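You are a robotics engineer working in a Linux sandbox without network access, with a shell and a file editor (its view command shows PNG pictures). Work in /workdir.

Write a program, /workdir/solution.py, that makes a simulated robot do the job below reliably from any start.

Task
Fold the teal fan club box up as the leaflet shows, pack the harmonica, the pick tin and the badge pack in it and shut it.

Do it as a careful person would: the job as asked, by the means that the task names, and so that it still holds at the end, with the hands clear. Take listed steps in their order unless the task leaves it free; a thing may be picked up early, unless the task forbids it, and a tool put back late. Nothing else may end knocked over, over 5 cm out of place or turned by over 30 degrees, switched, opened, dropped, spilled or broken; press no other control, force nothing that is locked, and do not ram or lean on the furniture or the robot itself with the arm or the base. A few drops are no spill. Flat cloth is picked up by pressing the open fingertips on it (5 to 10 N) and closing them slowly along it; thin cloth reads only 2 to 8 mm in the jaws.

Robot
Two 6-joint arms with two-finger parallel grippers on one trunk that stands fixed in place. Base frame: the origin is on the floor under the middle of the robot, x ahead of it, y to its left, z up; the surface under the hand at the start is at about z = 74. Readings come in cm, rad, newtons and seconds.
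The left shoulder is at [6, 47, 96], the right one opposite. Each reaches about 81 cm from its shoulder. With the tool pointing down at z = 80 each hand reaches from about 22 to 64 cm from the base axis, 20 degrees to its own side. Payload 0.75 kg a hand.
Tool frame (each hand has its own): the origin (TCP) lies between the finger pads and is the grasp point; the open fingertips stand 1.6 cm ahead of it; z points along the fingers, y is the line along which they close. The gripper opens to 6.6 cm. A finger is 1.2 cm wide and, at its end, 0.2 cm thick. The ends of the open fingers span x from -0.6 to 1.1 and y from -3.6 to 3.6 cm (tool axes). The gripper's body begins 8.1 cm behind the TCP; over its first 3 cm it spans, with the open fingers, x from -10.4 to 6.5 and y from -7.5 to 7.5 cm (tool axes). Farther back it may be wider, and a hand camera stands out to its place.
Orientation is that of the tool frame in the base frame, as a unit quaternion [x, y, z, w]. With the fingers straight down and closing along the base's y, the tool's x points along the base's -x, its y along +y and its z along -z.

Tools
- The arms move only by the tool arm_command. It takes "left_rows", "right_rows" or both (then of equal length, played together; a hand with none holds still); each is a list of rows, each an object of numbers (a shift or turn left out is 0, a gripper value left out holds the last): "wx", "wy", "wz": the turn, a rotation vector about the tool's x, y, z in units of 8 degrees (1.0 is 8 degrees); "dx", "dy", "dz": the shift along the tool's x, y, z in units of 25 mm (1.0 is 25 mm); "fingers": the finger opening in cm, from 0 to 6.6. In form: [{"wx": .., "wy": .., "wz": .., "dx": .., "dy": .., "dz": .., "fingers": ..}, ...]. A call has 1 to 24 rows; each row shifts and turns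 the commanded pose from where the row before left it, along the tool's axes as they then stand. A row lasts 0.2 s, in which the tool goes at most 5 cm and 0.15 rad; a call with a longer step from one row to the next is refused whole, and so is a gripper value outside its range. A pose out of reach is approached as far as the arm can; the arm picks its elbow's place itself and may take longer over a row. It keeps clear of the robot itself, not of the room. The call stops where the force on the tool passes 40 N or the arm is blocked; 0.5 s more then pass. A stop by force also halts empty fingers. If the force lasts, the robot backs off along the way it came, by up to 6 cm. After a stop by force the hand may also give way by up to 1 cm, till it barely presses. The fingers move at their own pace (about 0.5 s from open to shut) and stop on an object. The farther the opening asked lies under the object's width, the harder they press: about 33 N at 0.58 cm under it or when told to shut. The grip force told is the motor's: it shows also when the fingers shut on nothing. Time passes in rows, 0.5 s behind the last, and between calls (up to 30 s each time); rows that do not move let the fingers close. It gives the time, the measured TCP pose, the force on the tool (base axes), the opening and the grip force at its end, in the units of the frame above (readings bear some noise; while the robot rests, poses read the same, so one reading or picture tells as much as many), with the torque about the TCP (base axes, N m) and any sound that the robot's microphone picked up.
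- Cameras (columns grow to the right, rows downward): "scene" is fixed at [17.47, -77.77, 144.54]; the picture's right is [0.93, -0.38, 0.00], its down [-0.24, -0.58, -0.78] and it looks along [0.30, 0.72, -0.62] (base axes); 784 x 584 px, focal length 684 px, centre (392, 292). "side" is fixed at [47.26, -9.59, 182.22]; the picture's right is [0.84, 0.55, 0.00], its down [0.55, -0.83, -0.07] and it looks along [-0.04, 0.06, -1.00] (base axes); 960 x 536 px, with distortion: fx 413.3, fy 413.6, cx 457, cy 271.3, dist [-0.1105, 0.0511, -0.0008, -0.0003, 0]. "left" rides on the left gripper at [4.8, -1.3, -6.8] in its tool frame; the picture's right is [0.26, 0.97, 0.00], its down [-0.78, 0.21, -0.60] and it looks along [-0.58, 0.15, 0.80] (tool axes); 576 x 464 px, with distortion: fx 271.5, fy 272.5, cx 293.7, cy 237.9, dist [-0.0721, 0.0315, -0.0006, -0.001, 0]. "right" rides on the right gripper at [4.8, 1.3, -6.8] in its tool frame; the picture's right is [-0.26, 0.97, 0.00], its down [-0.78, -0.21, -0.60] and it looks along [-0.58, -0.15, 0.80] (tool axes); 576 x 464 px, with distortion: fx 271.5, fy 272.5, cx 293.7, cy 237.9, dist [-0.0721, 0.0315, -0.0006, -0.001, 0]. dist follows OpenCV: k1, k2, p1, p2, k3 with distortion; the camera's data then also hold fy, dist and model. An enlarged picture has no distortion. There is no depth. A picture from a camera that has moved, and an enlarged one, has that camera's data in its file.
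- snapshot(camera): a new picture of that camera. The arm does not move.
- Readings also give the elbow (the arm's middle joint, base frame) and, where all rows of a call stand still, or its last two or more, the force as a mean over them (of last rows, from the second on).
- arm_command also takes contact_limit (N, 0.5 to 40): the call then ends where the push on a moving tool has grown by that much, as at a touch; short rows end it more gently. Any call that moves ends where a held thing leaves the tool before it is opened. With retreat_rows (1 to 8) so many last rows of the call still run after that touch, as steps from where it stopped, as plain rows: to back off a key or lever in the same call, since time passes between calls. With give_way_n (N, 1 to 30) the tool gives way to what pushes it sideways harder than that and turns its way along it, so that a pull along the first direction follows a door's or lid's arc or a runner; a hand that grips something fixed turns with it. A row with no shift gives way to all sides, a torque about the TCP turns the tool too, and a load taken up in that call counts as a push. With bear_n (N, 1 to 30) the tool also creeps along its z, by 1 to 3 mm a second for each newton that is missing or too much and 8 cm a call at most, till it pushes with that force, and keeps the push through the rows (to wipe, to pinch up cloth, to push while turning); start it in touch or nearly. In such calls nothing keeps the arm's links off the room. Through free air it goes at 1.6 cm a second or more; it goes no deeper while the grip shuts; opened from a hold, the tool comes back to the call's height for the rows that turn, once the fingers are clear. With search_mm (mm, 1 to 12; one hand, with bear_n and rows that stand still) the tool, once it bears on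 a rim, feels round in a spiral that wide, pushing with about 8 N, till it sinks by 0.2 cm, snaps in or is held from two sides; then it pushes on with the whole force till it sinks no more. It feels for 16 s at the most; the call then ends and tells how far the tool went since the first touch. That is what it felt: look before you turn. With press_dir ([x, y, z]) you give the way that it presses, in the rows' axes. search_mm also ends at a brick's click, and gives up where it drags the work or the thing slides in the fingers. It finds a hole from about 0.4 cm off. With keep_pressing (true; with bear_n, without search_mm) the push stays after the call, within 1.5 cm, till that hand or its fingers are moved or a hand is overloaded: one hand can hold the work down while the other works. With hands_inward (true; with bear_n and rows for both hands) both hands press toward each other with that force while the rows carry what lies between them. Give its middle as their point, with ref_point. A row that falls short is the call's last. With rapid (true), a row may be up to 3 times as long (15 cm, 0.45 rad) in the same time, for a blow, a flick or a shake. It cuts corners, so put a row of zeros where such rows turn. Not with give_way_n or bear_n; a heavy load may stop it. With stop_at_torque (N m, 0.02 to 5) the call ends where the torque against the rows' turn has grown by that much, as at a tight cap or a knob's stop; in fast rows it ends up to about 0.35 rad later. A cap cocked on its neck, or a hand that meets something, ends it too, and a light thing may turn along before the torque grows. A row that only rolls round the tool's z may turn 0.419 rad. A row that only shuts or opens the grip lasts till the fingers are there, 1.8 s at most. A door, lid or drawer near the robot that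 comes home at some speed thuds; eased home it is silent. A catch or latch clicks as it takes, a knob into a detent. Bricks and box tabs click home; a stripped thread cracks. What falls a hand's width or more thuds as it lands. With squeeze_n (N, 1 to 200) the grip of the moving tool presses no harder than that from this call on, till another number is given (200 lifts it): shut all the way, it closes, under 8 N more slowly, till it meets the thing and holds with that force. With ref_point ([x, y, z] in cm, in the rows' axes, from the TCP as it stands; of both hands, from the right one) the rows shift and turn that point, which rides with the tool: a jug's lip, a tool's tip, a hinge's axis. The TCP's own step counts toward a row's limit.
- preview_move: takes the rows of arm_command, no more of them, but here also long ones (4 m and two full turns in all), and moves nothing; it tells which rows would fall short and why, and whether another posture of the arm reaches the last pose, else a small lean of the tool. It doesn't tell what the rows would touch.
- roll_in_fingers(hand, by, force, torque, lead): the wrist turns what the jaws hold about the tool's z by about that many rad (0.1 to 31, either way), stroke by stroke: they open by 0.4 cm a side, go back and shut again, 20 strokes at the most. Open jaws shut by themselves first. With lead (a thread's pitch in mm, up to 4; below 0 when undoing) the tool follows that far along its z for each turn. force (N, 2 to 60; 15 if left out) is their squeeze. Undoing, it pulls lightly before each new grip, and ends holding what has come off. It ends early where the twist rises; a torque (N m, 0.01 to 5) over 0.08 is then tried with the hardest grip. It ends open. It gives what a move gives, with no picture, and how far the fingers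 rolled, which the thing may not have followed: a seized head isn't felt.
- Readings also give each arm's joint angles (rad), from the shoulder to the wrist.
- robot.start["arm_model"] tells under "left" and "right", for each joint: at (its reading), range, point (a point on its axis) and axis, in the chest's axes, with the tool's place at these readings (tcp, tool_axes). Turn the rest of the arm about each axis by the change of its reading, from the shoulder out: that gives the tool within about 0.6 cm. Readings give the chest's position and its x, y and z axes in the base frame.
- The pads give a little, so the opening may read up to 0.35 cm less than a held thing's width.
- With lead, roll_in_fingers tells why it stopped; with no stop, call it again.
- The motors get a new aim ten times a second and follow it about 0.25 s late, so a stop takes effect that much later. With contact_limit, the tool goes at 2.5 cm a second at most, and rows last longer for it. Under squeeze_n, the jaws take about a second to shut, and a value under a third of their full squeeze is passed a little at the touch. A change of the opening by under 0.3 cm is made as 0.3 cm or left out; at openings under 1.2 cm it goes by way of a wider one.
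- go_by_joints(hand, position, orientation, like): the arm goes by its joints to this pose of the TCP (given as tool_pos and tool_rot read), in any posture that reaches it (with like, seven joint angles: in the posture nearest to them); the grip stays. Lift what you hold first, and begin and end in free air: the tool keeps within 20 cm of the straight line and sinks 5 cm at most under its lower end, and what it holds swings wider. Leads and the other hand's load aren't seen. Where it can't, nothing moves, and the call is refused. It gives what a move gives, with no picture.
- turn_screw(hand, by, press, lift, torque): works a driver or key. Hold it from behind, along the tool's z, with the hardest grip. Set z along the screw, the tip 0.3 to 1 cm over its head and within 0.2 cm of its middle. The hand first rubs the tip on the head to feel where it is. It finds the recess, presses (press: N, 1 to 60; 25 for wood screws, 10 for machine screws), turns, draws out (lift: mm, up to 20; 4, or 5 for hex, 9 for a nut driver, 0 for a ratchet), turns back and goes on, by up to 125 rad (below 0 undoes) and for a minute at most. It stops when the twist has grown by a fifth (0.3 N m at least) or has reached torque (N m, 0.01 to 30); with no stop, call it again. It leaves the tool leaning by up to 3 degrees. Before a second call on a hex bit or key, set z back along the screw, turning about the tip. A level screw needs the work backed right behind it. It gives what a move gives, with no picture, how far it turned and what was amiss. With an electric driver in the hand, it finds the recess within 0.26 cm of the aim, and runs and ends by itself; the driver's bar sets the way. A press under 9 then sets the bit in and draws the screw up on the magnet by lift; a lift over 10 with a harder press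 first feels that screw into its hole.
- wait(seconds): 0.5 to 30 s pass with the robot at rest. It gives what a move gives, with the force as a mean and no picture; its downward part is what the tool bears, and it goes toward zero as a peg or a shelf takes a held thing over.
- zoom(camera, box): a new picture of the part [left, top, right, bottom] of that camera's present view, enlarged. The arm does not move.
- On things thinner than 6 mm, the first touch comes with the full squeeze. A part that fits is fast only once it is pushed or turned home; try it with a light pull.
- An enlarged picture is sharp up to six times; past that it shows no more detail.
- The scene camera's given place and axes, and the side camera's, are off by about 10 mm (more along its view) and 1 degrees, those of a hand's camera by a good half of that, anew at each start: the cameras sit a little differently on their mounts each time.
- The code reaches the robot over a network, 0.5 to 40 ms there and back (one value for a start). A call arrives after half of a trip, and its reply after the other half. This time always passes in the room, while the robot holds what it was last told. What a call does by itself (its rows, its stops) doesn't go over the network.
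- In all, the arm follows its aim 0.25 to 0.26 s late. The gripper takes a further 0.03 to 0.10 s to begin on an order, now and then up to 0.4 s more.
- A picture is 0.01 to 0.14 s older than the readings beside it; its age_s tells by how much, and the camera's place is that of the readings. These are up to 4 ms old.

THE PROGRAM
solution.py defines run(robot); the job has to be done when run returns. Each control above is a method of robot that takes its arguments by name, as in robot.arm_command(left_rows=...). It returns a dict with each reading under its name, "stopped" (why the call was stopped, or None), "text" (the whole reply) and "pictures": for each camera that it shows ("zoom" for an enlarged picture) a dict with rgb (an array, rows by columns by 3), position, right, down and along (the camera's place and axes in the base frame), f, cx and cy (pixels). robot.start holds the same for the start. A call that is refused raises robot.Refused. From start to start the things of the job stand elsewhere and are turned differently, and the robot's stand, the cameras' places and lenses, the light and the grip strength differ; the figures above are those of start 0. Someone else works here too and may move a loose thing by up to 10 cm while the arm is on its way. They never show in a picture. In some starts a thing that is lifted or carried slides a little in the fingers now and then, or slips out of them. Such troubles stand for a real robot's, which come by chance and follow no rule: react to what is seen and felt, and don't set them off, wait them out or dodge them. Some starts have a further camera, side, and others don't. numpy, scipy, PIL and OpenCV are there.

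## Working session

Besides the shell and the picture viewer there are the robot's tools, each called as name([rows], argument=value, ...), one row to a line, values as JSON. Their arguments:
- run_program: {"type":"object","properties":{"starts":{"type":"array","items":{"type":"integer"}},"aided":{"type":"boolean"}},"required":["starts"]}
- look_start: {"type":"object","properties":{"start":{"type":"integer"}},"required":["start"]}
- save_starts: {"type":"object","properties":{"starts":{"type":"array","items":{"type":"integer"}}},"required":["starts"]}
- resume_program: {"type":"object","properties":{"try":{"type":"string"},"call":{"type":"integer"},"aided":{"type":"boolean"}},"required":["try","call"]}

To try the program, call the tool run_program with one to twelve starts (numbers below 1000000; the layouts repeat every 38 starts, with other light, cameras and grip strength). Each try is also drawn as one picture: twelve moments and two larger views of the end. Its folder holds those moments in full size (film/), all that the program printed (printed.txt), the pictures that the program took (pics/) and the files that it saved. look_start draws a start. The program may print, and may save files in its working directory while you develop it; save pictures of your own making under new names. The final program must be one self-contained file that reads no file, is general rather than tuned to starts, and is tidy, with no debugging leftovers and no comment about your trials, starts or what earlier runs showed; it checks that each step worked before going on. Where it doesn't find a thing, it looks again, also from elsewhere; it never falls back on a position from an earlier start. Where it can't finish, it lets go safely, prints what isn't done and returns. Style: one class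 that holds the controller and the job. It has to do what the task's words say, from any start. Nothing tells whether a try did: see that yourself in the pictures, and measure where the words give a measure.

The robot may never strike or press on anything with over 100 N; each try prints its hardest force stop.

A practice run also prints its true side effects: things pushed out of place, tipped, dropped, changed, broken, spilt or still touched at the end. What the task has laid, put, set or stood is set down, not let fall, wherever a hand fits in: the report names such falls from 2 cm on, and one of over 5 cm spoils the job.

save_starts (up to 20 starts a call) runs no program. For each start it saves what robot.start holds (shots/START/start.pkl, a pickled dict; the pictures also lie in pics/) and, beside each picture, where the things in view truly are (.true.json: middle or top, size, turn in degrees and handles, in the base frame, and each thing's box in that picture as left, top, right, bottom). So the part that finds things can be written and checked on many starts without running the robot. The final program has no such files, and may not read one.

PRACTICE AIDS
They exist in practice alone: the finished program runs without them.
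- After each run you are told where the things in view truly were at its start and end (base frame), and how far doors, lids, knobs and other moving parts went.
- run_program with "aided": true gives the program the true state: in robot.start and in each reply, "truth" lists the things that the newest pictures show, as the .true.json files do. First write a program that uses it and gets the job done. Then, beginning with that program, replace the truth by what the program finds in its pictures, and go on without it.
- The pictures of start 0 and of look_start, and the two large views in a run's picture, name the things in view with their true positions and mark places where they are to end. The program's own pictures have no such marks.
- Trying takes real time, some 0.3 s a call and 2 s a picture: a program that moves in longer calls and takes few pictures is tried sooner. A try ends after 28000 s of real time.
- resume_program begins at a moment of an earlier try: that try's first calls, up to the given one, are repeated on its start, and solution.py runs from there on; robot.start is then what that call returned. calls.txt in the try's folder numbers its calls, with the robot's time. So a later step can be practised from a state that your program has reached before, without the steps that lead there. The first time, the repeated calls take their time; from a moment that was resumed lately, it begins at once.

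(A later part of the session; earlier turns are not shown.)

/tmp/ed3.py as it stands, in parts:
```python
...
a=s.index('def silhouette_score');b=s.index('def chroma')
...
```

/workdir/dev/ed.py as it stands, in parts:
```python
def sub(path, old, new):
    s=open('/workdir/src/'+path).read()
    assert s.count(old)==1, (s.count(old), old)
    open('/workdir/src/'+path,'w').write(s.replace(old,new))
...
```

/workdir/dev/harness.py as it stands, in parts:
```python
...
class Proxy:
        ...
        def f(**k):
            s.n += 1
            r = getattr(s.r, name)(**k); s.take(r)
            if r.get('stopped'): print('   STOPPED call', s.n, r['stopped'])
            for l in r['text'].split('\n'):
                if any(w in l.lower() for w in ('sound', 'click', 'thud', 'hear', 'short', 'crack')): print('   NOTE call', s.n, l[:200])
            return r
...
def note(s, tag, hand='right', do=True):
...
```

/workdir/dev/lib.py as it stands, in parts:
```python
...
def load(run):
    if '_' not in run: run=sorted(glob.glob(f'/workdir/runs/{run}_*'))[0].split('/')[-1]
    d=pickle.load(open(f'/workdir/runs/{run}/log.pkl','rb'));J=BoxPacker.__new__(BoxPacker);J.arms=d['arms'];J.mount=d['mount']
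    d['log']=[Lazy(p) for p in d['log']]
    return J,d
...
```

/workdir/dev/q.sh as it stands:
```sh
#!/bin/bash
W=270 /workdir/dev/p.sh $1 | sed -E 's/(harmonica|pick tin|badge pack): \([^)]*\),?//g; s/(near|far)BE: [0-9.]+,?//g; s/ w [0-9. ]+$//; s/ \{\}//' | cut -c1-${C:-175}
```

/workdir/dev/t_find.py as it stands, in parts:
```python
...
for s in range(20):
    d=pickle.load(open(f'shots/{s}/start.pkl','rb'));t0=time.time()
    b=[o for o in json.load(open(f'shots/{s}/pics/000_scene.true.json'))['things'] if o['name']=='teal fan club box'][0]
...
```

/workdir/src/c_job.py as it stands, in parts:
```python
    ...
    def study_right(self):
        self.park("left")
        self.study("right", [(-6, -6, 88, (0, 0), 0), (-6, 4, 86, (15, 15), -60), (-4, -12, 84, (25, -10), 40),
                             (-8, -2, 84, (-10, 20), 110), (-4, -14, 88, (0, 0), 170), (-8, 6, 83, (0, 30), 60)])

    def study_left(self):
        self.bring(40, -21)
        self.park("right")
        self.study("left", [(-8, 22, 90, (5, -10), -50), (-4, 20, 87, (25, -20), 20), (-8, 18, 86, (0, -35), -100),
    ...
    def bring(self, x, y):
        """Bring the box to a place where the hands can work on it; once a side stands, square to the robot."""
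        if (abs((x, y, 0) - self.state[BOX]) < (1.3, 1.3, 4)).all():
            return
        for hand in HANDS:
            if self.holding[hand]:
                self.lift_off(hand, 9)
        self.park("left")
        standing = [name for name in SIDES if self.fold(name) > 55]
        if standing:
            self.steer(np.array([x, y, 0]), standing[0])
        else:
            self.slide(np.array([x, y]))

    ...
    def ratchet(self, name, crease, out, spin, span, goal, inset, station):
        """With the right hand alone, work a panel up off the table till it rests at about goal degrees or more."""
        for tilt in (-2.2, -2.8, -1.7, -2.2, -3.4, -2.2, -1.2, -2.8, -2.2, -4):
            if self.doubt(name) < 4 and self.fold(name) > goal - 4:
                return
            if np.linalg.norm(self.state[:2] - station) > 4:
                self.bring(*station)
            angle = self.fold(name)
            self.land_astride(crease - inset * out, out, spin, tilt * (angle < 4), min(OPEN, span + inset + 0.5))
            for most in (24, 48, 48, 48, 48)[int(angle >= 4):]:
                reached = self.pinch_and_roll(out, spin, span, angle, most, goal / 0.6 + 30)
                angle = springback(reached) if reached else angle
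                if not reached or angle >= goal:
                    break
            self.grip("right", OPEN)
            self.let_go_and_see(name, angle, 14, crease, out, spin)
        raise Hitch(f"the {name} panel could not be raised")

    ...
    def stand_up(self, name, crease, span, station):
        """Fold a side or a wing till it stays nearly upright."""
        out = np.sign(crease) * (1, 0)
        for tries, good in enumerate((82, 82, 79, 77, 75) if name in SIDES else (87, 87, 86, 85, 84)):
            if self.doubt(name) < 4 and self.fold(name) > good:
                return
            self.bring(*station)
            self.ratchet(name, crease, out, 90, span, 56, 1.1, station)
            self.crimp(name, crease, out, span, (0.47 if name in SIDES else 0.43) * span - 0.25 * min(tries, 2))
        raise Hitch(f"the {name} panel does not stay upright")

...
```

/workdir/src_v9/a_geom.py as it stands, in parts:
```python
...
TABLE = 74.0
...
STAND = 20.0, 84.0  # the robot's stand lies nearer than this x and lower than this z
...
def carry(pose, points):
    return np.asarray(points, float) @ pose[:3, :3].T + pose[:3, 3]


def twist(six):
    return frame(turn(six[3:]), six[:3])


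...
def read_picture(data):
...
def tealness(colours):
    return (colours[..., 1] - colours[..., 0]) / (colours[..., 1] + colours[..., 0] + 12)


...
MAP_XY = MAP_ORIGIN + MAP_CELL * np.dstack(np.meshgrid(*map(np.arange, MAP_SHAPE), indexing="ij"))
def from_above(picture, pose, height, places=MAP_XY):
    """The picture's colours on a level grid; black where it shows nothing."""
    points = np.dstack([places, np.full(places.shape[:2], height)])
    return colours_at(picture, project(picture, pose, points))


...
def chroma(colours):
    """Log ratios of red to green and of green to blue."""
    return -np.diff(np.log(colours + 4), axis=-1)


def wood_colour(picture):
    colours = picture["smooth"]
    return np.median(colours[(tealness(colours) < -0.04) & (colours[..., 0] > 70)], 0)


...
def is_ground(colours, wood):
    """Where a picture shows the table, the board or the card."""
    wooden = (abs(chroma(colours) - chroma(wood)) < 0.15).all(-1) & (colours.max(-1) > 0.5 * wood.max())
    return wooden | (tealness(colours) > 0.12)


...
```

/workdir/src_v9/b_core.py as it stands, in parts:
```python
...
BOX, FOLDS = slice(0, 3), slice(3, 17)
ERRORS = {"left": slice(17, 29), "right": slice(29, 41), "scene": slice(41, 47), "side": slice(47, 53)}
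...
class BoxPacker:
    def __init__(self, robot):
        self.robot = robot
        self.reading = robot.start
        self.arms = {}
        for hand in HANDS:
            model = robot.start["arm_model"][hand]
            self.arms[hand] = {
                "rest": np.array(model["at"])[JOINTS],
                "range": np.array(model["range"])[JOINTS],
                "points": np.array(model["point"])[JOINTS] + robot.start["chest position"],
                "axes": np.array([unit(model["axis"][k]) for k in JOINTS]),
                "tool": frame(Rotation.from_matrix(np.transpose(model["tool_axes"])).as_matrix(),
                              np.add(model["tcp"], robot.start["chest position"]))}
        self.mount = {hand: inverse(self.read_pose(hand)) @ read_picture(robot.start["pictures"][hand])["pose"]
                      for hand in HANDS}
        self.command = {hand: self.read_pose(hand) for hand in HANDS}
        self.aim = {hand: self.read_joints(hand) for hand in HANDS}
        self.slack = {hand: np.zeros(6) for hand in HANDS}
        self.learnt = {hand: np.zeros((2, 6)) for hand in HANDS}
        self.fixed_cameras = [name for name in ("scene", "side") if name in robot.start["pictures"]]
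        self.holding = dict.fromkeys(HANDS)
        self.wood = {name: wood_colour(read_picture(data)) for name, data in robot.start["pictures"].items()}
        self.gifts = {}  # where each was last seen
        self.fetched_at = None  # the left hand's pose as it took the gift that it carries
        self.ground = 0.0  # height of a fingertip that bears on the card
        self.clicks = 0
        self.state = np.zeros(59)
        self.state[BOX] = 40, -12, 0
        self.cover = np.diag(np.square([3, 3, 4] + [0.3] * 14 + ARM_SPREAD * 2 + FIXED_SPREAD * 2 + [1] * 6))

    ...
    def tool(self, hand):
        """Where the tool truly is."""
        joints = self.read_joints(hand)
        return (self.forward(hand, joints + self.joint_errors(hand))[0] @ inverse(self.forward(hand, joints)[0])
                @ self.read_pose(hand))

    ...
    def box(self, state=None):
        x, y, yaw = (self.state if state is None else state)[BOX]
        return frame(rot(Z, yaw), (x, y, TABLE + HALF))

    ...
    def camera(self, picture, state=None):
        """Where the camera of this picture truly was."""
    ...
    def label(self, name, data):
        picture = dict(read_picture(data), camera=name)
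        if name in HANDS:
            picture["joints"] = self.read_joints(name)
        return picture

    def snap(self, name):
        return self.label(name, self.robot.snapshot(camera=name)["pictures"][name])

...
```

View /tmp/a.png

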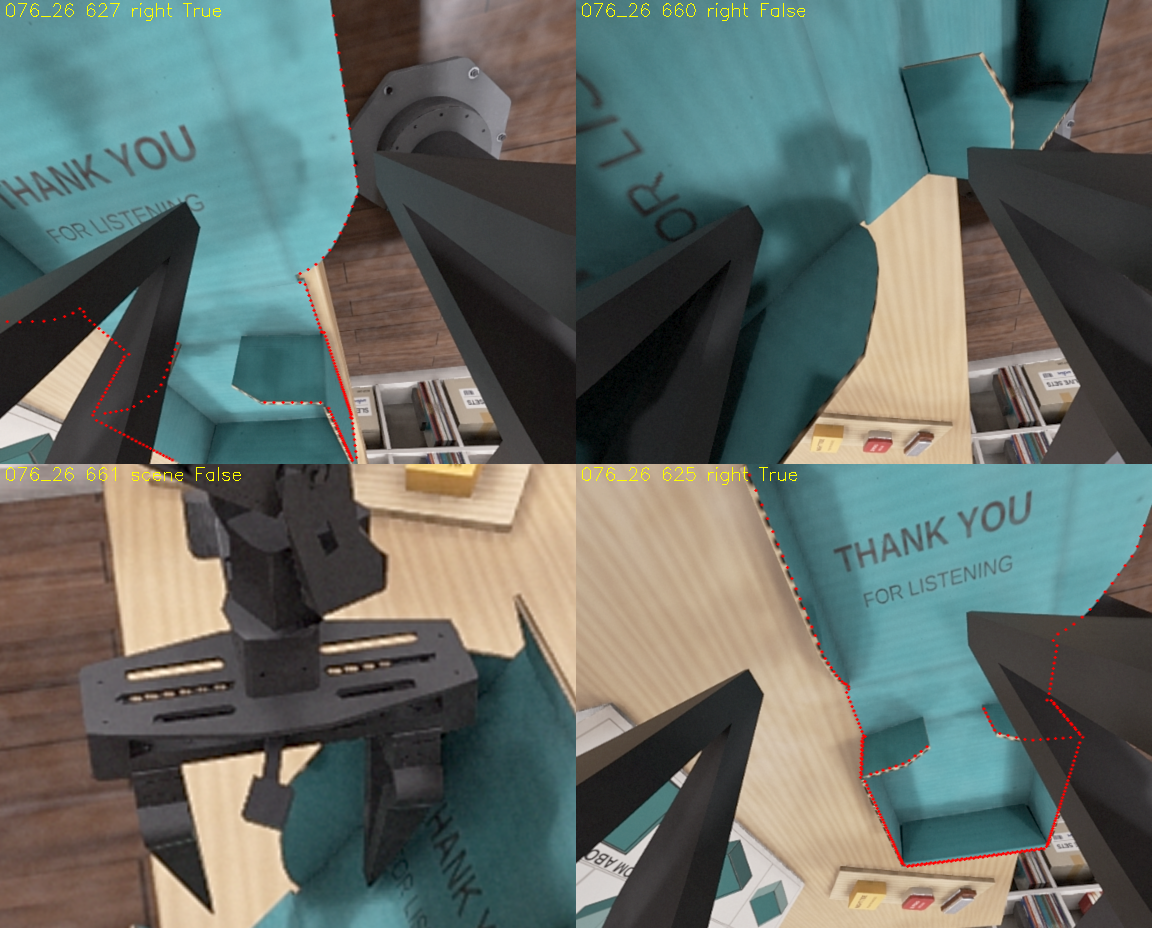

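```bash
cd /workdir && sed -n 140,406p src/a_geom.py; cat dev/lib.py
```

```text
    return {name: (parent, np.array([*point, 0.0]), np.array([*axis, 0.0]), np.array(outline, float))
            for name, (parent, point, axis, outline) in panels.items()}


PANELS = make_panels()
NAMES = list(PANELS)
CREASES = NAMES[1:]
SEARCHED_WITH = {"front": "inner", "back": "lid"}
SLOTS = [np.array([(u + a * 1.8, 8.0 + b * 0.21) for a, b in ((-1, -1), (-1, 1), (1, 1), (1, -1))])
         for u in (-4.45, 4.45)]


def carried_by(crease, panel):
    return panel is not None and (panel == crease or carried_by(crease, PANELS[panel][0]))


CARRIES = np.array([[carried_by(crease, panel) for panel in NAMES] for crease in CREASES])


def springback(angle):
    """The angle at which a crease comes to rest after being bent that far."""
    return max(0, 0.6 * (angle - 15))


def panel_frames(box, angles):
    frames = {"floor": box}
    for name, angle in zip(CREASES, angles):
        parent, point, axis, _ = PANELS[name]
        frames[name] = frames[parent] @ about(point, rot(axis, angle))
    return np.array([frames[name] for name in NAMES])


def make_edges(step=0.5):
    """Points along all cut edges: panel number, place on the flat blank, direction."""
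    outlines = [(k, PANELS[name][3]) for k, name in enumerate(NAMES)] + [(0, slot) for slot in SLOTS]
    panel, place, way = [], [], []
    for k, outline in outlines:
        for a, b in zip(outline, np.roll(outline, -1, 0)):
            count = int(np.linalg.norm(b - a) / step)
            for share in (np.arange(count) + 0.5) / max(count, 1):
                point, along = a + share * (b - a), unit(b - a)
                beyond = (point + 0.05 * np.array([along[1], -along[0]]))[None]
                crease = any(within(other, beyond)[0] for _, other in outlines[:len(NAMES)])
                in_slot = any(within(slot, beyond)[0] for slot in SLOTS)
                panel.append((k, crease and not in_slot))
                place.append([*point, 0])
                way.append([*along, 0])
    return np.array(panel)[:, 0], np.array(panel)[:, 1] == 1, np.array(place), np.array(way)


EDGE_PANEL, EDGE_IS_CREASE, EDGE_PLACE, EDGE_WAY = make_edges()


def first_hit(frames, eye, rays):
    """How far along each ray the first panel lies, and its number (-1 for none)."""
    depth, which = np.full(len(rays), np.inf), np.full(len(rays), -1)
    for k, pose in enumerate(frames):
        start, way = carry(inverse(pose), eye), rays @ pose[:3, :3]
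        for face in (-HALF, HALF):
            reach = (face - start[2]) / np.where(abs(way[:, 2]) < 1e-9, 1e-9, way[:, 2])
            spot = (start + reach[:, None] * way)[:, :2]
            hit = (reach > 0) & (reach < depth) & within(PANELS[NAMES[k]][3], spot)
            if k == 0:
                hit &= ~within(SLOTS[0], spot) & ~within(SLOTS[1], spot)
            depth[hit], which[hit] = reach[hit], k
    return depth, which


# ---------------------------------------------------------------- pictures

def read_picture(data):
    axes = np.column_stack([data["right"], data["down"], data["along"]])
    return {"rgb": data["rgb"],
            "smooth": cv2.GaussianBlur(data["rgb"].astype("f4"), (0, 0), 0.8),
            "pose": frame(Rotation.from_matrix(axes).as_matrix(), data["position"]),
            "lens": np.array([[data["f"], 0, data["cx"] - 0.5], [0, data.get("fy", data["f"]), data["cy"] - 0.5],
                              [0, 0, 1.0]]),
            "dist": np.array(data.get("dist", np.zeros(5)), float)}


def project(picture, pose, points):
    """Pixels of base-frame points for a camera at pose; far outside the picture for points behind it."""
    local = carry(inverse(pose), points)
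    depth = np.maximum(local[..., 2], 1e-3)
    x, y = np.clip(local[..., 0] / depth, -3, 3), np.clip(local[..., 1] / depth, -3, 3)
    k1, k2, p1, p2, k3 = picture["dist"]
    r = x * x + y * y
    gain = 1 + r * (k1 + r * (k2 + r * k3))
    bent = np.stack([x * gain + 2 * p1 * x * y + p2 * (r + 2 * x * x),
                     y * gain + p1 * (r + 2 * y * y) + 2 * p2 * x * y], -1)
    return np.where(local[..., 2:] > 1, bent * np.diag(picture["lens"])[:2] + picture["lens"][:2, 2], -1e4)


def rays_of(picture, pose, pixels):
    flat = cv2.undistortPoints(np.asarray(pixels, float).reshape(-1, 1, 2), picture["lens"], picture["dist"])
    return np.column_stack([flat.reshape(-1, 2), np.ones(len(flat))]) @ pose[:3, :3].T


def in_view(picture, pixels, margin=3):
    height, width = picture["rgb"].shape[:2]
    return ((pixels > margin) & (pixels < (width - 1 - margin, height - 1 - margin))).all(-1)


def colours_at(picture, pixels):
    return cv2.remap(picture["smooth"], pixels[..., 0].astype("f4"), pixels[..., 1].astype("f4"), cv2.INTER_LINEAR)


def tealness(colours):
    return (colours[..., 1] - colours[..., 0]) / (colours[..., 1] + colours[..., 0] + 12)


def visible_edges(picture, pose, frames, wanted=True):
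    """Where the camera sees a teal face end: edge number, point in its panel, pixel, outward normal."""
    own = frames[EDGE_PANEL]

    def placed(local):
        return np.einsum("nij,nj->ni", own[:, :3, :3], local) + own[:, :3, 3]

    def pixels_of(local):
        return project(picture, pose, placed(local))

    middle = pixels_of(EDGE_PLACE)
    normal = (pixels_of(EDGE_PLACE + 0.05 * EDGE_WAY) - middle)[:, ::-1] * (1, -1)
    normal /= np.linalg.norm(normal, axis=1)[:, None] + 1e-9
    normal *= np.sign(((pixels_of(EDGE_PLACE + 0.05 * np.cross(EDGE_WAY, Z)) - middle) * normal).sum(1))[:, None]
    face = np.sign(((pose[:3, 3] - own[:, :3, 3]) * own[:, :3, 2]).sum(1))
    cut_width = 2 * ((pixels_of(EDGE_PLACE - HALF * face[:, None] * Z) - middle) * normal).sum(1)
    face = np.where(EDGE_IS_CREASE & (cut_width > 0), -face, face)
    cut_width = np.where(EDGE_IS_CREASE, 0, np.maximum(cut_width, 0))
    local = EDGE_PLACE + HALF * face[:, None] * Z
    pixels = pixels_of(local)
    index = np.flatnonzero(in_view(picture, pixels) & normal.any(1) & wanted)
    if len(index):
        beyond = pixels[index] + (cut_width[index, None] + 1) * normal[index]
        depth, behind = first_hit(frames, pose[:3, 3], rays_of(picture, pose, beyond))
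        free = depth > carry(inverse(pose), placed(local)[index])[:, 2] + 0.8
        index = index[free & ((behind < 0) | (cut_width[index] > 1.5))]
    return index, local[index], pixels[index], normal[index]


def best_peak(strength, allowed, steps, reach):
    """For each row, the offset of the strongest allowed peak (nearer ones are favoured) and its height."""
    peak = (strength >= np.roll(strength, 1, 1)) & (strength > np.roll(strength, -1, 1))
    score = np.where(peak & allowed & (abs(steps) <= reach), strength * np.exp(-0.5 * (steps / reach) ** 2), 0)
    rows, k = np.arange(len(score)), np.clip(score.argmax(1), 1, len(steps) - 2)
    a, b, c = strength[rows, k - 1], strength[rows, k], strength[rows, k + 1]
    return steps[k] + 0.25 * (a - c) / np.minimum(a - 2 * b + c, -1e-6), score.max(1)


def match_outline(picture, pixels, normals, reach):
    """Search along each normal for the end of the teal: found, offset."""
    steps = np.arange(-np.max(reach) - 6, np.max(reach) + 6.01, 0.5)
    colours = colours_at(picture, pixels[:, None] + steps[None, :, None] * normals[:, None])
    red, teal = colours[..., 0], tealness(colours)
    inside, red_inside = np.roll(teal, 4, 1), np.roll(red, 4, 1)
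    tan_outside = np.max([(np.roll(teal, -k, 1) < 0.5 * inside) & (np.roll(red, -k, 1) > 1.05 * red_inside)
                          for k in (2, 4, 7)], 0)
    fall = np.gradient(gaussian_filter1d(red - colours[..., 1], 1.0, axis=1), axis=1)
    offset, score = best_peak(fall, (inside > 0.1) & tan_outside, steps, np.reshape(reach, (-1, 1)))
    return score > 1, offset


def edge_votes(picture, pixels, normals):
    """How well the picture bears out these edges."""
    if len(pixels) == 0:
        return 0
    found = match_outline(picture, pixels, normals, 4.0)[0]
    inside = colours_at(picture, (pixels - 5 * normals)[None])[0]
    return np.where(found, 1, -0.3 * (tealness(inside) > 0.1) - (tealness(inside) < -0.06) * (inside[:, 0] > 70)).sum()


def agreement(picture, pose, frames, wanted):
    """For each panel, how many of the wanted edge points the picture shows, and how many it belies."""
    index, _, pixels, normals = visible_edges(picture, pose, frames, wanted)
    if len(index) == 0:
        return np.zeros((2, len(NAMES)))
    found = match_outline(picture, pixels, normals, 3.0)[0]
    inside, outside = (teal_evidence(colours_at(picture, (pixels + k * normals)[None])[0]) for k in (-4, 8))
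    bare = first_hit(frames, pose[:3, 3], rays_of(picture, pose, pixels + 8 * normals))[1] < 0
    belied = ~found & ((inside < 0) | (inside + outside == 2) & bare)
    return np.array([np.bincount(EDGE_PANEL[index], counted, len(NAMES)) for counted in (found, belied)])


MAP_ORIGIN, MAP_CELL, MAP_SHAPE = np.array([0.0, -80.0]), 0.5, (200, 280)
MAP_XY = MAP_ORIGIN + MAP_CELL * np.dstack(np.meshgrid(*map(np.arange, MAP_SHAPE), indexing="ij"))


def from_above(picture, pose, height, places=MAP_XY):
    """The picture's colours on a level grid; black where it shows nothing."""
    points = np.dstack([places, np.full(places.shape[:2], height)])
    return colours_at(picture, project(picture, pose, points))


def teal_evidence(colours):
    """1 for the card's teal, -1 for anything else that is bright, 0 for the robot and for shade."""
    teal = tealness(colours)
    return (teal > 0.12) * 1.0 - ((teal < -0.04) & (colours[..., 0] > 60))


def silhouette(faces, view, yaw):
    """The map cells that these faces hide, round the place that the line of sight (view) leads to."""
    half = 90
    mask = np.zeros((2 * half + 1,) * 2, "u1")
    for corners in faces:
        turned = corners @ rot(Z, yaw).T
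        shadow = turned - turned[:, 2:] * (turned + view) / np.minimum(turned[:, 2:] + view[2], -5)
        cv2.fillPoly(mask, [np.round(shadow[:, 1::-1] / MAP_CELL + half).astype("i4")], 1)
    return mask


def silhouette_score(evidence, sure, whole):
    """For each cell of a map, how well a silhouette fits there: evidence in its sure part, and none round that."""
    template = 1.0 * sure - (cv2.dilate(sure, np.ones((13, 13), "u1")) > whole)
    return cv2.filter2D(evidence, -1, template / sure.sum(), borderType=cv2.BORDER_CONSTANT)


def chroma(colours):
    """Log ratios of red to green and of green to blue."""
    return -np.diff(np.log(colours + 4), axis=-1)


def wood_colour(picture):
    colours = picture["smooth"]
    return np.median(colours[(tealness(colours) < -0.04) & (colours[..., 0] > 70)], 0)


def gift_evidence(name, colours, wood):
    """1 for a gift's colours, -1 for others, 0 for what may hide them: the fingers, deep shade and glare."""
    red, yellow = np.moveaxis(chroma(colours) - chroma(wood), -1, 0)
    light = colours.max(-1) / wood.max()
    if name == "pick tin":
        own = (red > 0.32) & (yellow < -0.1)
    elif name == "badge pack":
        own = (yellow > 0.2) & (abs(red) < 0.3)
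    else:
        own = (yellow < -0.2) & (abs(red + 0.22) < 0.13) & (light > 0.5) | (abs(red - 0.35) < 0.17) & (abs(yellow + 0.1) < 0.15)
    unsure = (light < 0.3) | (colours[..., 1] > 1.35 * wood[1]) & (name == "badge pack")
    return np.where(own & (light > 0.2), 1.0, unsure - 1.0)


def is_ground(colours, wood):
    """Where a picture shows the table, the board or the card."""
    wooden = (abs(chroma(colours) - chroma(wood)) < 0.15).all(-1) & (colours.max(-1) > 0.5 * wood.max())
    return wooden | (tealness(colours) > 0.12)


def gift_corners(name, place):
    """The corners, lower four first, of a gift that lies at place (x, y, z of its underside, yaw)."""
    corners = [(a / 2, b / 2, c) for c in (0, 1) for a, b in ((-1, -1), (1, -1), (1, 1), (-1, 1))]
    return carry(frame(rot(Z, place[3]), place[:3]), np.multiply(corners, GIFTS[name][0]))


def covered(evidence, pixels):
    """The evidence within the convex hull of these pixels."""
    mask = np.zeros(evidence.shape, "u1")
    cv2.fillConvexPoly(mask, cv2.convexHull(np.round(16 * np.clip(pixels, -2000, 2000)).astype("i4")), 1, shift=4)
    return evidence[mask > 0]


def climb(score, start, steps):
    """Go from start to where score is highest, by ever smaller steps."""
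    place = np.array(start, float)
    for size in (1, 1, 1, 0.5, 0.5, 0.25, 0.25, 0.25, 0.12, 0.12, 0.06):
        for step in np.multiply(steps, size):
            place = max((place, place + step, place - step), key=score)
    return place

import pickle,json,types,time,sys,glob
exec(''.join(open(f).read() for f in sorted(glob.glob('/workdir/src/*.py'))))
np.set_printoptions(precision=2,suppress=True,linewidth=220)
class Lazy(dict):
    last=[None,None]
    def __missing__(s,k):
        if k!='smooth': raise KeyError(k)
        if Lazy.last[0] is not s['rgb']: Lazy.last[:]=s['rgb'],cv2.GaussianBlur(s['rgb'].astype('f4'),(0,0),.8)
        return Lazy.last[1]
def load(run):
    if '_' not in run: run=sorted(glob.glob(f'/workdir/runs/{run}_*'))[0].split('/')[-1]
    d=pickle.load(open(f'/workdir/runs/{run}/log.pkl','rb'));J=BoxPacker.__new__(BoxPacker);J.arms=d['arms'];J.mount=d['mount']
    d['log']=[Lazy(p) for p in d['log']]
    return J,d
def draw(J,pic,state,col=(0,0,255),im=None):
    if im is None: im=(255*(pic['rgb'][...,::-1]/255.)**.7).astype('u1').copy()
    F=J.frames(state);i,l,px,n=visible_edges(pic,J.camera(pic,state),F)
    for p in px:cv2.circle(im,tuple((p*16).round().astype(int)),14,col,-1,cv2.LINE_AA,4)
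    return im
```

```bash
cd /workdir && ls runs/076_start26/pics | head; ls runs/076_start20/ runs/076_start20/film; cat > dev/edge.py <<'E'
import sys;sys.path.insert(0,'/workdir/dev')
from lib import *
pics={}
for s in range(20):
    st=pickle.load(open(f'shots/{s}/start.pkl','rb'));pics[s]=read_picture(st['pictures']['scene'])
for s in range(20,28):
    J,d=load(f'076_start{s}');p=[p for p in d['log'] if p['camera']=='scene'][0];pics[s]=p
ims=[]
G=np.dstack(np.meshgrid(np.arange(70,5,-.33),np.arange(45,-65,-.5),indexing='ij'))
for s,p in pics.items():
    im=np.clip(from_above(p,p['pose'],TABLE,G),0,255).astype('u1')[...,::-1].copy()
    for x in (20,25,30,35):
        r=int((70-x)/.33);im[r,::3]=(0,0,255) if x%10==0 else (255,0,0)
    cv2.putText(im,str(s),(2,16),0,.6,(0,255,255),2);ims.append(im)
cv2.imwrite('/tmp/a.png',np.vstack([np.hstack(ims[i:i+7]) for i in range(0,28,7)]))
E
python3 dev/edge.py
```

```text
000_left.json
000_left.png
000_right.json
000_right.png
000_scene.json
000_scene.png
000_side.json
000_side.png
007_right.json
007_right.png
runs/076_start20/:
calls.txt
ck_s1.pkl
ck_s10.pkl
ck_s11.pkl
ck_s12.pkl
ck_s13.pkl
ck_s14.pkl
ck_s15.pkl
ck_s16.pkl
ck_s2.pkl
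ck_s3.pkl
ck_s4.pkl
ck_s5.pkl
ck_s6.pkl
ck_s7.pkl
ck_s8.pkl
ck_s9.pkl
ck_straight.pkl
film
film.png
log.pkl
pics
printed.txt
solution.py

runs/076_start20/film:
00_0s.png
01_105s.png
02_456s.png
03_866s.png
04_1214s.png
05_1435s.png
06_1479s.png
07_1516s.png
08_1528s.png
09_1544s.png
10_1567s.png
11_1575s.png
```

View /tmp/a.png

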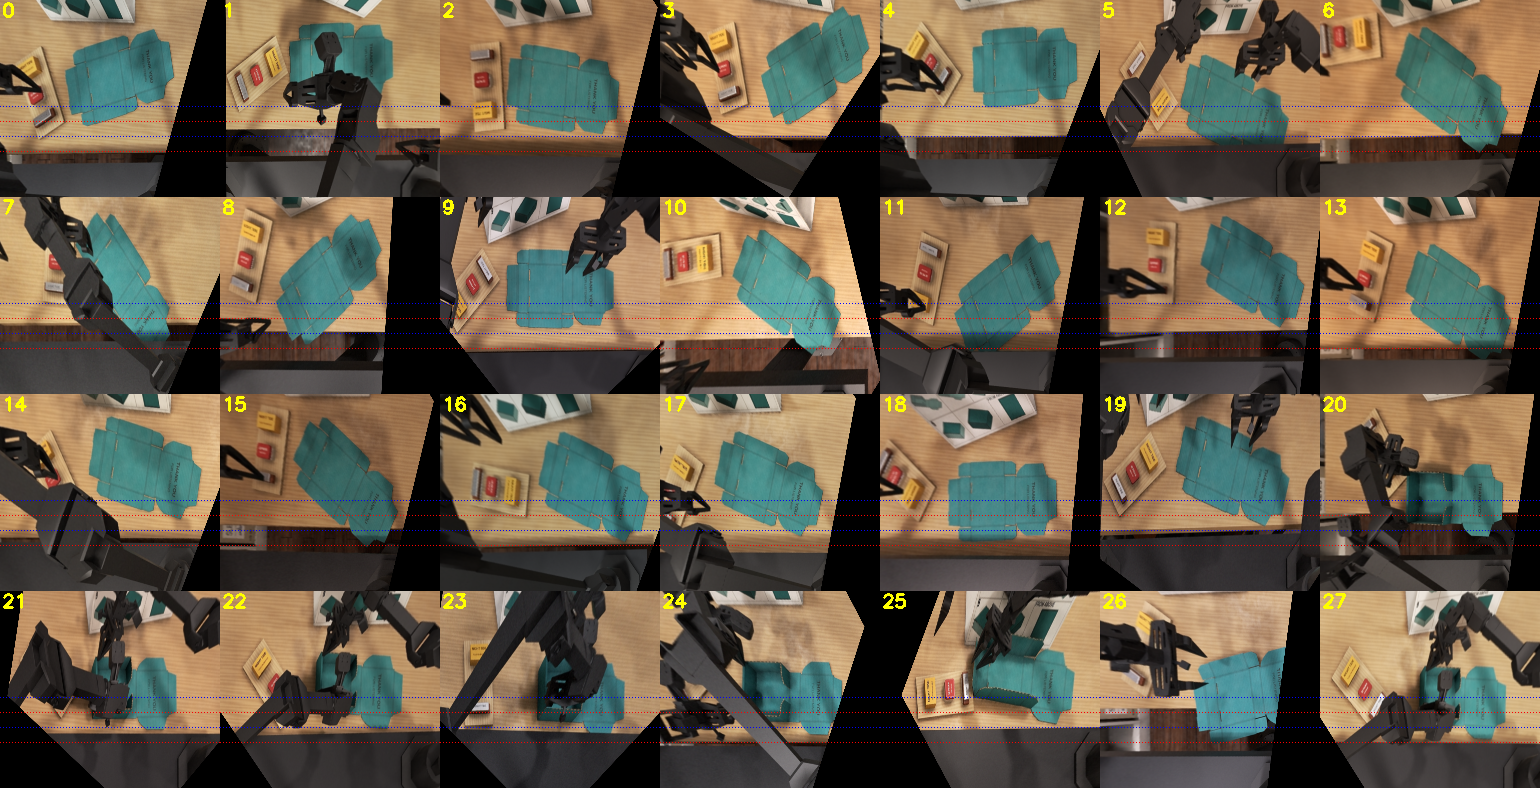

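```bash
cd /workdir && cat runs/076_start26/pics/000_scene.json | head -40 | tr -d '\n ' ; echo; cat shots/0/pics/000_scene.true.json | tr -d '\n ' | cut -c1-1500; echo; ls runs | grep -E "^0(6[5-9]|7[0-6])" | tr '\n' ' '
```

```text
{"position":[30.67,-77.8,132.19],"right":[0.981,-0.1939,0.0],"down":[-0.1114,-0.5636,-0.8185],"along":[0.1587,0.803,-0.5745],"f":630.9,"cx":392.0,"cy":292.0,"age_s":0.119}
{"time_s":0.0,"things":[{"name":"tealfanclubbox","centre":[45.3,-9.6,74.2],"size":[16.3,17.3,0.3],"yaw":-168.0,"tilt":0,"foot_top_z":[74.0,74.3],"box":[300,299,452,408]},{"name":"harmonica","centre":[32.6,18.8,75.8],"size":[10.2,2.7,1.9],"yaw":-66.0,"tilt":0,"foot_top_z":[74.9,76.8],"box":[224,241,273,274]},{"name":"tealfanclubboxinside","top":[45.4,-9.8,74.3],"size":[13.6,13.6],"yaw":-168.0},{"name":"picktin","centre":[39.9,22.1,75.8],"size":[6.2,4.6,1.9],"yaw":-66.0,"tilt":0,"foot_top_z":[74.9,76.8],"box":[264,224,302,253]},{"name":"badgepack","centre":[48.6,26.0,75.9],"size":[8.5,5.0,2.0],"yaw":-66.0,"tilt":0,"foot_top_z":[74.9,76.9],"box":[297,200,347,235]},{"name":"tealfanclubboxrightside","centre":[34.9,-11.8,74.2],"moves":"turns","axis":[-0.2,0.98,0.0],"pivot":[37.4,-11.3,74.2],"now":-0.0,"shut_open":[90.0,0.0],"box":[273,338,359,422]},{"name":"tealfanclubboxrightfrontear","centre":[32.6,-0.8,74.2],"handles":[[32.6,1.5,74.2]],"moves":"turns","axis":[0.98,0.2,0.0],"pivot":[33.1,-3.7,74.2],"now":-0.0,"shut_open":[90.0,0.0],"box":[262,318,300,350]},{"name":"tealfanclubboxfrontwall","centre":[43.1,1.3,74.2],"moves":"turns","axis":[0.98,0.2,0.0],"pivot":[43.6,-1.1,74.2],"now":-0.0,"shut_open":[90.0,0.0],"box":[285,283,387,337]},{"name":"tealfanclubboxrightbackear","centre":[37.2,-22.7,74.2],"handles":[[38.1,-24.7,74.2]],"moves":"turns","axis":[-0.98,-0.2,0.0],"pivot":[36.6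,-20.0,74.2],"now":-0.0,"shut_open":[90.0,0.0],"box":[330,406,380,446]},{"name":"tealfanclubboxwalltop"

065_start10 066_start10 067_start0 067_start1 067_start11 067_start12 067_start13 067_start14 067_start15 067_start16 067_start2 067_start5 067_start7 067_start8 068_start2 069_start0 069_start1 069_start10 069_start13 069_start16 069_start17 069_start18 069_start19 069_start3 069_start4 069_start6 069_start9 070_start40 070_start41 070_start42 070_start43 070_start45 070_start46 070_start49 070_start50 070_start52 070_start53 070_start56 070_start57 071_start76 071_start77 071_start78 071_start79 071_start80 071_start81 071_start83 071_start84 071_start87 071_start88 071_start90 071_start91 072_start114 072_start115 072_start116 072_start117 072_start118 072_start119 072_start120 072_start121 072_start122 072_start123 072_start124 072_start125 073_start123 074_start123 075_start123 076_start126 076_start127 076_start128 076_start129 076_start20 076_start21 076_start22 076_start23 076_start24 076_start25 076_start26 076_start27 
```

```bash
cd /workdir && cat dev/full.py | head -80; cat > dev/edge.py <<'E'
import sys;sys.path.insert(0,'/workdir/dev')
from lib import *
import os
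def table_edge(picture, pose, wood):
    colours = from_above(picture, pose, TABLE)
    wooden = (abs(chroma(colours) - chroma(wood)) < 0.12).all(-1) & (colours.max(-1) > 0.6 * wood.max())
    solid = cv2.morphologyEx(wooden.astype("u1"), cv2.MORPH_OPEN, np.ones((5, 5)))[:, abs(MAP_XY[0, :, 1] + 10) < 40]
    return np.percentile(MAP_XY[solid.argmax(0), 0, 0][solid.any(0)], 25),solid
ims=[];out=[]
for r in sorted(glob.glob('runs/0[67][901236]_*')):
    if not os.path.exists(r+'/ck_s1.pkl') or int(r[5:8])<69: continue
    m=json.load(open(r+'/pics/000_scene.json'));m['rgb']=cv2.imread(r+'/pics/000_scene.png')[...,::-1].copy()
    p=dict(read_picture(m),camera='scene')
    ck=pickle.load(open(r+'/ck_s1.pkl','rb'))
    st=ck['state'] if isinstance(ck,dict) else None
    pose=p['pose']@twist(st[ERRORS['scene']])
    e,solid=table_edge(p,pose,wood_colour(p));e0,_=table_edge(p,p['pose'],wood_colour(p))
    s=int(r.split('start')[1]);out.append((s%38,s,e,e0))
for o in sorted(out):print(o[0],o[1],'%.1f %.1f'%o[2:],end=' | ')
E
python3 dev/edge.py
```

```text
VERBOSE=(12,13,14,15)
def experiment(j): steps(j)
0 0 22.0 20.0 | 0 76 22.5 23.5 | 0 114 22.0 23.5 | 1 1 27.0 28.0 | 1 77 26.5 27.5 | 1 115 26.5 26.0 | 2 40 24.0 24.0 | 2 78 22.0 23.5 | 2 116 21.5 17.5 | 3 3 25.5 25.0 | 3 41 26.0 25.5 | 3 79 25.5 25.5 | 3 117 26.0 22.5 | 4 4 26.0 25.0 | 4 42 26.0 26.5 | 4 80 25.0 25.0 | 4 118 26.0 25.0 | 5 43 23.0 22.5 | 5 81 22.0 18.5 | 5 119 23.5 25.0 | 6 6 26.0 25.0 | 6 120 26.5 26.0 | 7 45 27.0 27.0 | 7 83 27.0 25.5 | 7 121 26.0 26.0 | 8 46 26.5 26.0 | 8 84 26.5 26.0 | 8 122 27.0 26.5 | 9 9 22.0 19.5 | 9 123 25.5 21.5 | 10 10 25.5 23.5 | 10 124 25.5 24.5 | 11 49 18.2 17.5 | 11 87 20.5 19.0 | 11 125 22.0 21.5 | 12 50 25.5 27.0 | 12 88 25.5 24.5 | 12 126 25.5 26.5 | 13 13 21.0 20.5 | 13 127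 21.0 18.0 | 14 52 24.5 22.0 | 14 90 22.0 20.5 | 14 128 22.0 18.0 | 15 53 25.5 24.0 | 15 91 26.0 27.0 | 15 129 26.0 25.5 | 16 16 20.5 20.5 | 17 17 18.5 18.0 | 18 18 43.0 43.0 | 18 56 26.5 28.0 | 19 19 24.0 24.5 | 19 57 25.5 23.5 | 20 20 31.5 31.0 | 21 21 23.0 23.5 | 22 22 22.0 23.0 | 23 23 24.5 23.5 | 24 24 21.0 20.5 | 25 25 24.5 24.5 | 26 26 31.5 31.8 | 27 27 21.5 20.5 | 
```

```bash
cd /workdir && cat > dev/edge.py <<'E'
import sys;sys.path.insert(0,'/workdir/dev')
from lib import *
import os
def table_edge(picture, pose, wood):
    colours = from_above(picture, pose, TABLE)
    wooden = (abs(chroma(colours) - chroma(wood)) < 0.12).all(-1) & (colours.max(-1) > 0.6 * wood.max())
    solid = cv2.morphologyEx(wooden.astype("u1"), cv2.MORPH_OPEN, np.ones((5, 5)))[:, abs(MAP_XY[0, :, 1] + 10) < 40]
    return np.percentile(MAP_XY[solid.argmax(0), 0, 0][solid.any(0)], 25) if solid.any() else 99
def table_edge2(picture, pose, wood):
    colours = from_above(picture, pose, TABLE)
    wooden = is_ground(colours, wood) & (tealness(colours)<0)
    solid = cv2.morphologyEx(wooden.astype("u1"), cv2.MORPH_OPEN, np.ones((5, 5)))[:, abs(MAP_XY[0, :, 1] + 10) < 40]
    return np.percentile(MAP_XY[solid.argmax(0), 0, 0][solid.any(0)], 25) if solid.any() else 99
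out=[]
for r in sorted(glob.glob('runs/0[67][901236]_*')):
    if not os.path.exists(r+'/ck_s1.pkl') or not os.path.exists(r+'/log.pkl') or int(r[5:8])<69: continue
    J,d=load(r[5:]);ck=pickle.load(open(r+'/ck_s1.pkl','rb'));J.state=ck['state'];row=[]
    for n in ('scene','side'):
        if os.path.exists(r+f'/pics/000_{n}.json'):
            m=json.load(open(r+f'/pics/000_{n}.json'));m['rgb']=cv2.imread(r+f'/pics/000_{n}.png')[...,::-1].copy()
            p=dict(read_picture(m),camera=n);row.append([f(p,J.camera(p),wood_colour(p)) for f in (table_edge,table_edge2)])
        else: row.append([99,99])
    for p in [p for p in d['log'] if p['camera']=='right' and 0<p['call']<17][:6]:
        row.append([f(p,J.camera(p),ck['wood']['right']) for f in (table_edge,table_edge2)])
    s=int(r.split('start')[1]);out.append((s%38,s,np.array(row).T))
for o in sorted(out,key=lambda o:o[:2]):print(o[0],o[1],o[2][0].round().astype(int),o[2][1].round().astype(int))
E
python3 dev/edge.py
```

```text
0 0 [22 24 31 27 59 22 22 22] [22 22 31 26 59 22 22 22]
0 76 [22 18 32 28 58 22 22 23] [22 25 32 27 58 22 22 22]
0 114 [22 22 31 26 59 22 23 23] [22 22 31 26 59 22 22 23]
1 1 [27 26 33 29 62 26 27 26] [26 26 33 29 62 26 27 26]
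1 77 [26 26 34 29 62 26 26 26] [26 26 34 29 62 26 26 26]
1 115 [26 27 34 30 62 28 27 28] [26 21 34 30 62 27 27 28]
2 40 [24  0 51 24 51 23 23 22] [22  0 51 24 51 21 19 18]
2 78 [22 20 40 24 52 23 24 24] [21 20 40 24 52 22 24 23]
2 116 [22 20 40 24 52 22 23 23] [22 20 40 24 51 18 22 20]
3 3 [26 26 31 27 62 26 26 26] [26 26 31 26 62 26 26 26]
3 41 [26 26 32 28 63 26 27 26] [26 26 32 28 63 26 26 26]
3 79 [26 26 32 27 61 26 26 26] [26 26 32 27 61 26 26 26]
3 117 [26 26 31 28 62 26 26 26] [25 26 31 28 62 26 26 26]
4 4 [26 26 33 29 63 26 26 26] [26 26 33 29 63 26 26 26]
4 42 [26 26 33 28 63 26 26 26] [26 26 33 28 63 26 26 26]
4 80 [25 25 33 28 62 26 26 26] [25 25 33 28 62 26 26 26]
4 118 [26 26 34 29 63 26 26 26] [26 26 34 29 63 26 26 26]
5 43 [23 22 42 38 38 22 26 22] [23 22 42 38 38 21 26 22]
5 81 [22 22 44 38 43 22 27 23] [20 20 44 38 43 21 27 20]
5 119 [24 22 43 38 39 22 25 22] [24 19 43 38 38 21 25 22]
6 6 [26 26 52 42 51 26 36 26] [26 26 52 42 51 26 13 26]
7 45 [27 27 36 34 48 27 27 27] [27 27 36 34 48 26 27 27]
7 83 [27 72 38 36 48 27 27 27] [26  0 38 36 48 27 27 27]
7 121 [26 66 38 34 48 26 28 27] [26 26 38 34 48 26 21 26]
8 46 [26 26 26 31 49 26 26 31] [26 26 26 31 49 26 26 28]
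8 84 [26 26 26 32 52 26 26 30] [26 26 26 32 51 26 26 30]
8 122 [27 60 27 32 51 27 27 27] [27 26 27 32 51 27 27 27]
9 9 [22  0 40 24 54 22 22 22] [22  0 40 23 54 22 22 22]
9 123 [26 22 41 23 54 22 22 22] [26 22 41 23 54 22 22 22]
10 10 [26  0 44 42 51 26 26 26] [26  0 46 40 51 26 26 26]
10 124 [26 46 51 42 51 26 26 26] [26 26 51 42 51 26 16 26]
11 49 [18 20 22 40 46 21 21 22] [18 20 22 29 46 18 18 18]
11 87 [20 19 24 28 46 21 22 28] [20 17 24 28 46 18 20 18]
11 125 [22 24 23 27 48 22 22 30] [22 22 22 26 48 18 19 19]
12 50 [26 26 58 29 56 26 26 26] [26 26 58 29 56 26 26 26]
12 88 [26 51 58 29 56 26 26 26] [24 26 58 29 56 25 26 26]
12 126 [26 26 57 30 56 26 26 26] [26 26 57 30 56 26 26 26]
13 13 [21 21 47 38 47 21 28 22] [21 20 46 38 47 21 28 22]
13 127 [21 46 46 35 42 21 21 21] [21 22 46 35 42 21 20 21]
14 52 [24 22 55 26 58 22 22 24] [24 22 55 26 58 22 22 22]
14 90 [22 22 56 26 56 22 22 22] [22 22 56 26 56 22 22 22]
14 128 [22 22 56 26 56 22 22 22] [22 22 56 26 56 22 22 22]
15 53 [26 62 45 40 51 26 36 26] [26 54 45 40 51 26 26 26]
15 91 [26 66 42 41 50 26 26 26] [26 38 42 41 50 26 26 26]
15 129 [26 26 42 41 50 26 26 26] [26 26 42 41 50 26 26 26]
16 16 [20 20 52 24 51 20 22 22] [20 20 52 22 51 20 22 21]
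17 17 [18 18 46 26 50 18 17 18] [18 18 47 26 50 17 16 17]
18 18 [43 25 48 46 49 22 23 22] [23  2 34 43 48 18 21 17]
18 56 [26 20 48 22 48 19 19 21] [26 18 47 22 48 17 18 18]
19 19 [24 26 54 28 50 26 26 26] [24 26 53 28 50 26 26 26]
19 57 [26 25 53 27 50 26 26 26] [26 25 53 27 50 25 25 26]
20 20 [32 31 33 32 62 32 32 32] [32 31 33 32 61 31 32 32]
21 21 [23 22 46 46 47 22 21 28] [23 20 45 45 47 19 20 28]
22 22 [22 57 44 44 44 22 28 30] [22  0 44 44 44 22 28 30]
23 23 [24 20 30 26 58 22 22 22] [24 18 30 26 58 20 18 18]
24 24 [21 21 32 29 59 21 22 22] [21 21 32 28 59 21 21 21]
25 25 [24 20 40 38 40 22 24 32] [24 19 40 38 39 17 24 16]
26 26 [32 31 56 55 56 31 20 31] [31 31 56 55 56 13 20 31]
27 27 [22  0 42 40 42 22 24 32] [21  0 42 40 42 22 24 32]
```

```bash
cd /workdir && cp -r src src_v10 && cat dev/ed.py && cat dev/build.py && cat > /tmp/e.py <<'E'
exec(open('/workdir/dev/ed.py').read())
sub(G,'''def gift_corners(name, place):''','''def table_edge(picture, pose, wood):
    """The x from which on a picture shows the table's top."""
    colours = from_above(picture, pose, TABLE, MAP_XY[:, abs(MAP_XY[0, :, 1] + 10) < 40])
    wooden = (abs(chroma(colours) - chroma(wood)) < 0.12).all(-1) & (colours.max(-1) > 0.6 * wood.max())
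    solid = cv2.morphologyEx(wooden.astype("u1"), cv2.MORPH_OPEN, np.ones((5, 5)))
    return np.percentile(MAP_XY[solid.argmax(0)[solid.any(0)], 0, 0], 25) if solid.any() else np.inf


def gift_corners(name, place):''')
sub(C,'''        self.gifts = {}  # where''','''        self.edge = STAND[0]  # x of the table's near edge
        self.gifts = {}  # where''')
sub(J,'''(-8, 6, 83, (0, 30), 60)])
''','''(-8, 6, 83, (0, 30), 60)])
        pictures = self.snap("right"), self.label("scene", self.robot.start["pictures"]["scene"])
        self.edge = min(34, *(table_edge(seen, self.camera(seen), self.wood[seen["camera"]]) for seen in pictures))
        self.note(f"edge {self.edge}")
''')
sub(J,'''        if (abs((x, y, 0) - self.state[BOX]) < (1.3, 1.3, 4)).all():
''','''        x = max(x, self.edge + 4.5)
        if (abs((x, y, 0) - self.state[BOX]) < (1.3, 1.3, 4)).all():
''')
sub(J,'''            if np.linalg.norm(self.state[:2] - station) > 4:
''','''            if np.linalg.norm(self.state[:2] - station) > 4 or carry(self.box(), (*crease, 0))[0] < self.edge + 2:
''')
sub(J,'''                if not reached or angle >= goal:
''','''                if not reached or angle >= goal or self.tool("right")[0, 3] < self.edge:
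''')
sub(J,'''        out = np.sign(crease) * (1, 0)
        for tries''','''        out = np.sign(crease) * (1, 0)
        station = max(station[0], self.edge + 4 - crease[0]), station[1]  # a finger on card that overhangs would tip it
        for tries''')
E
python3 /tmp/e.py && grep -n "edge" src/c_job.py src/b_core.py | head -30
```

```text
def sub(path, old, new):
    s=open('/workdir/src/'+path).read()
    assert s.count(old)==1, (s.count(old), old)
    open('/workdir/src/'+path,'w').write(s.replace(old,new))
def method(path, name, new):
    """replace a whole method (or delete it, with new='')"""
    import re
    s=open('/workdir/src/'+path).read()
    m=re.search(r'^    def '+name+r'\(.*?(?=^    def |^    # ----|\Z)', s, re.S|re.M)
    assert m, name
    open('/workdir/src/'+path,'w').write(s[:m.start()]+(new.strip('\n')+'\n\n' if new else '')+s[m.end():])
J='c_job.py';C='b_core.py';G='a_geom.py'
import sys,glob,base64,zlib,pickle,re
# build.py exp.py [RUN_START:step ...]  |  build.py final
src=''.join(open(f).read() for f in sorted(glob.glob('/workdir/src/*.py'))).rstrip()+'\n'
if sys.argv[1]!='final':
    cks=[]
    for a in sys.argv[2:]:
        r,k=a.split(':');r=r.replace('_','_start');d=pickle.load(open(f'/workdir/runs/{r}/ck_{"s"*k.isdigit()}{k}.pkl','rb'))
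        d.setdefault('step',int(k)-1 if k.isdigit() else 7);cks.append(d);print(r,'call',d['n0'])
    saved=base64.b64encode(zlib.compress(pickle.dumps(cks))).decode() if cks else None
    src+=open('/workdir/dev/harness.py').read()+f'SAVED={saved!r}\n'+open(sys.argv[1]).read()
else:
    src=re.sub(r'^ *self\.(note|est|checkpoint)\(.*\n','',src,flags=re.M)+'\n\ndef run(robot):\n    BoxPacker(robot).run()\n'
compile(src,'s','exec');open('/workdir/solution.py','w').write(src)
src/c_job.py:101:        self.edge = min(34, *(table_edge(seen, self.camera(seen), self.wood[seen["camera"]]) for seen in pictures))
src/c_job.py:102:        self.note(f"edge {self.edge}")
src/c_job.py:205:        x = max(x, self.edge + 4.5)
src/c_job.py:246:        """Shut the jaws on a panel's edge, roll about the inner fingertip and let go.  Gives the angle reached."""
src/c_job.py:286:            if np.linalg.norm(self.state[:2] - station) > 4 or carry(self.box(), (*crease, 0))[0] < self.edge + 2:
src/c_job.py:293:                if not reached or angle >= goal or self.tool("right")[0, 3] < self.edge:
src/c_job.py:320:        station = max(station[0], self.edge + 4 - crease[0]), station[1]  # a finger on card that overhangs would tip it
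src/c_job.py:638:        """With the lid half open, catch the flap's edge on the back of the left fingers and bend it further."""
src/c_job.py:639:        def under_edge(flap):
src/c_job.py:642:        way = [under_edge(flap) for flap in np.linspace(min(first, 60), 112, 7)]
src/c_job.py:776:        """The left hand's pose on a gift that rests at place on one of its long edges, tilted by tilt."""
src/c_job.py:908:            if 0.1 < self.width(hand) < 6.4:  # empty fingers stay shut, or they could wedge themselves in a corner
src/b_core.py:41:        self.edge = STAND[0]  # x of the table's near edge
src/b_core.py:351:        """Refine state on the wanted edges.  Gives the state and its covariance."""
src/b_core.py:354:            index, local, pixels, normals = visible_edges(
src/b_core.py:389:            votes[k] += edge_votes(picture, *visible_edges(picture, pose, self.frames(guess), wanted)[2:])
src/b_core.py:395:        """Fit the estimate to the edges of the heeded panels.  Gives how the picture agrees with each panel."""
```

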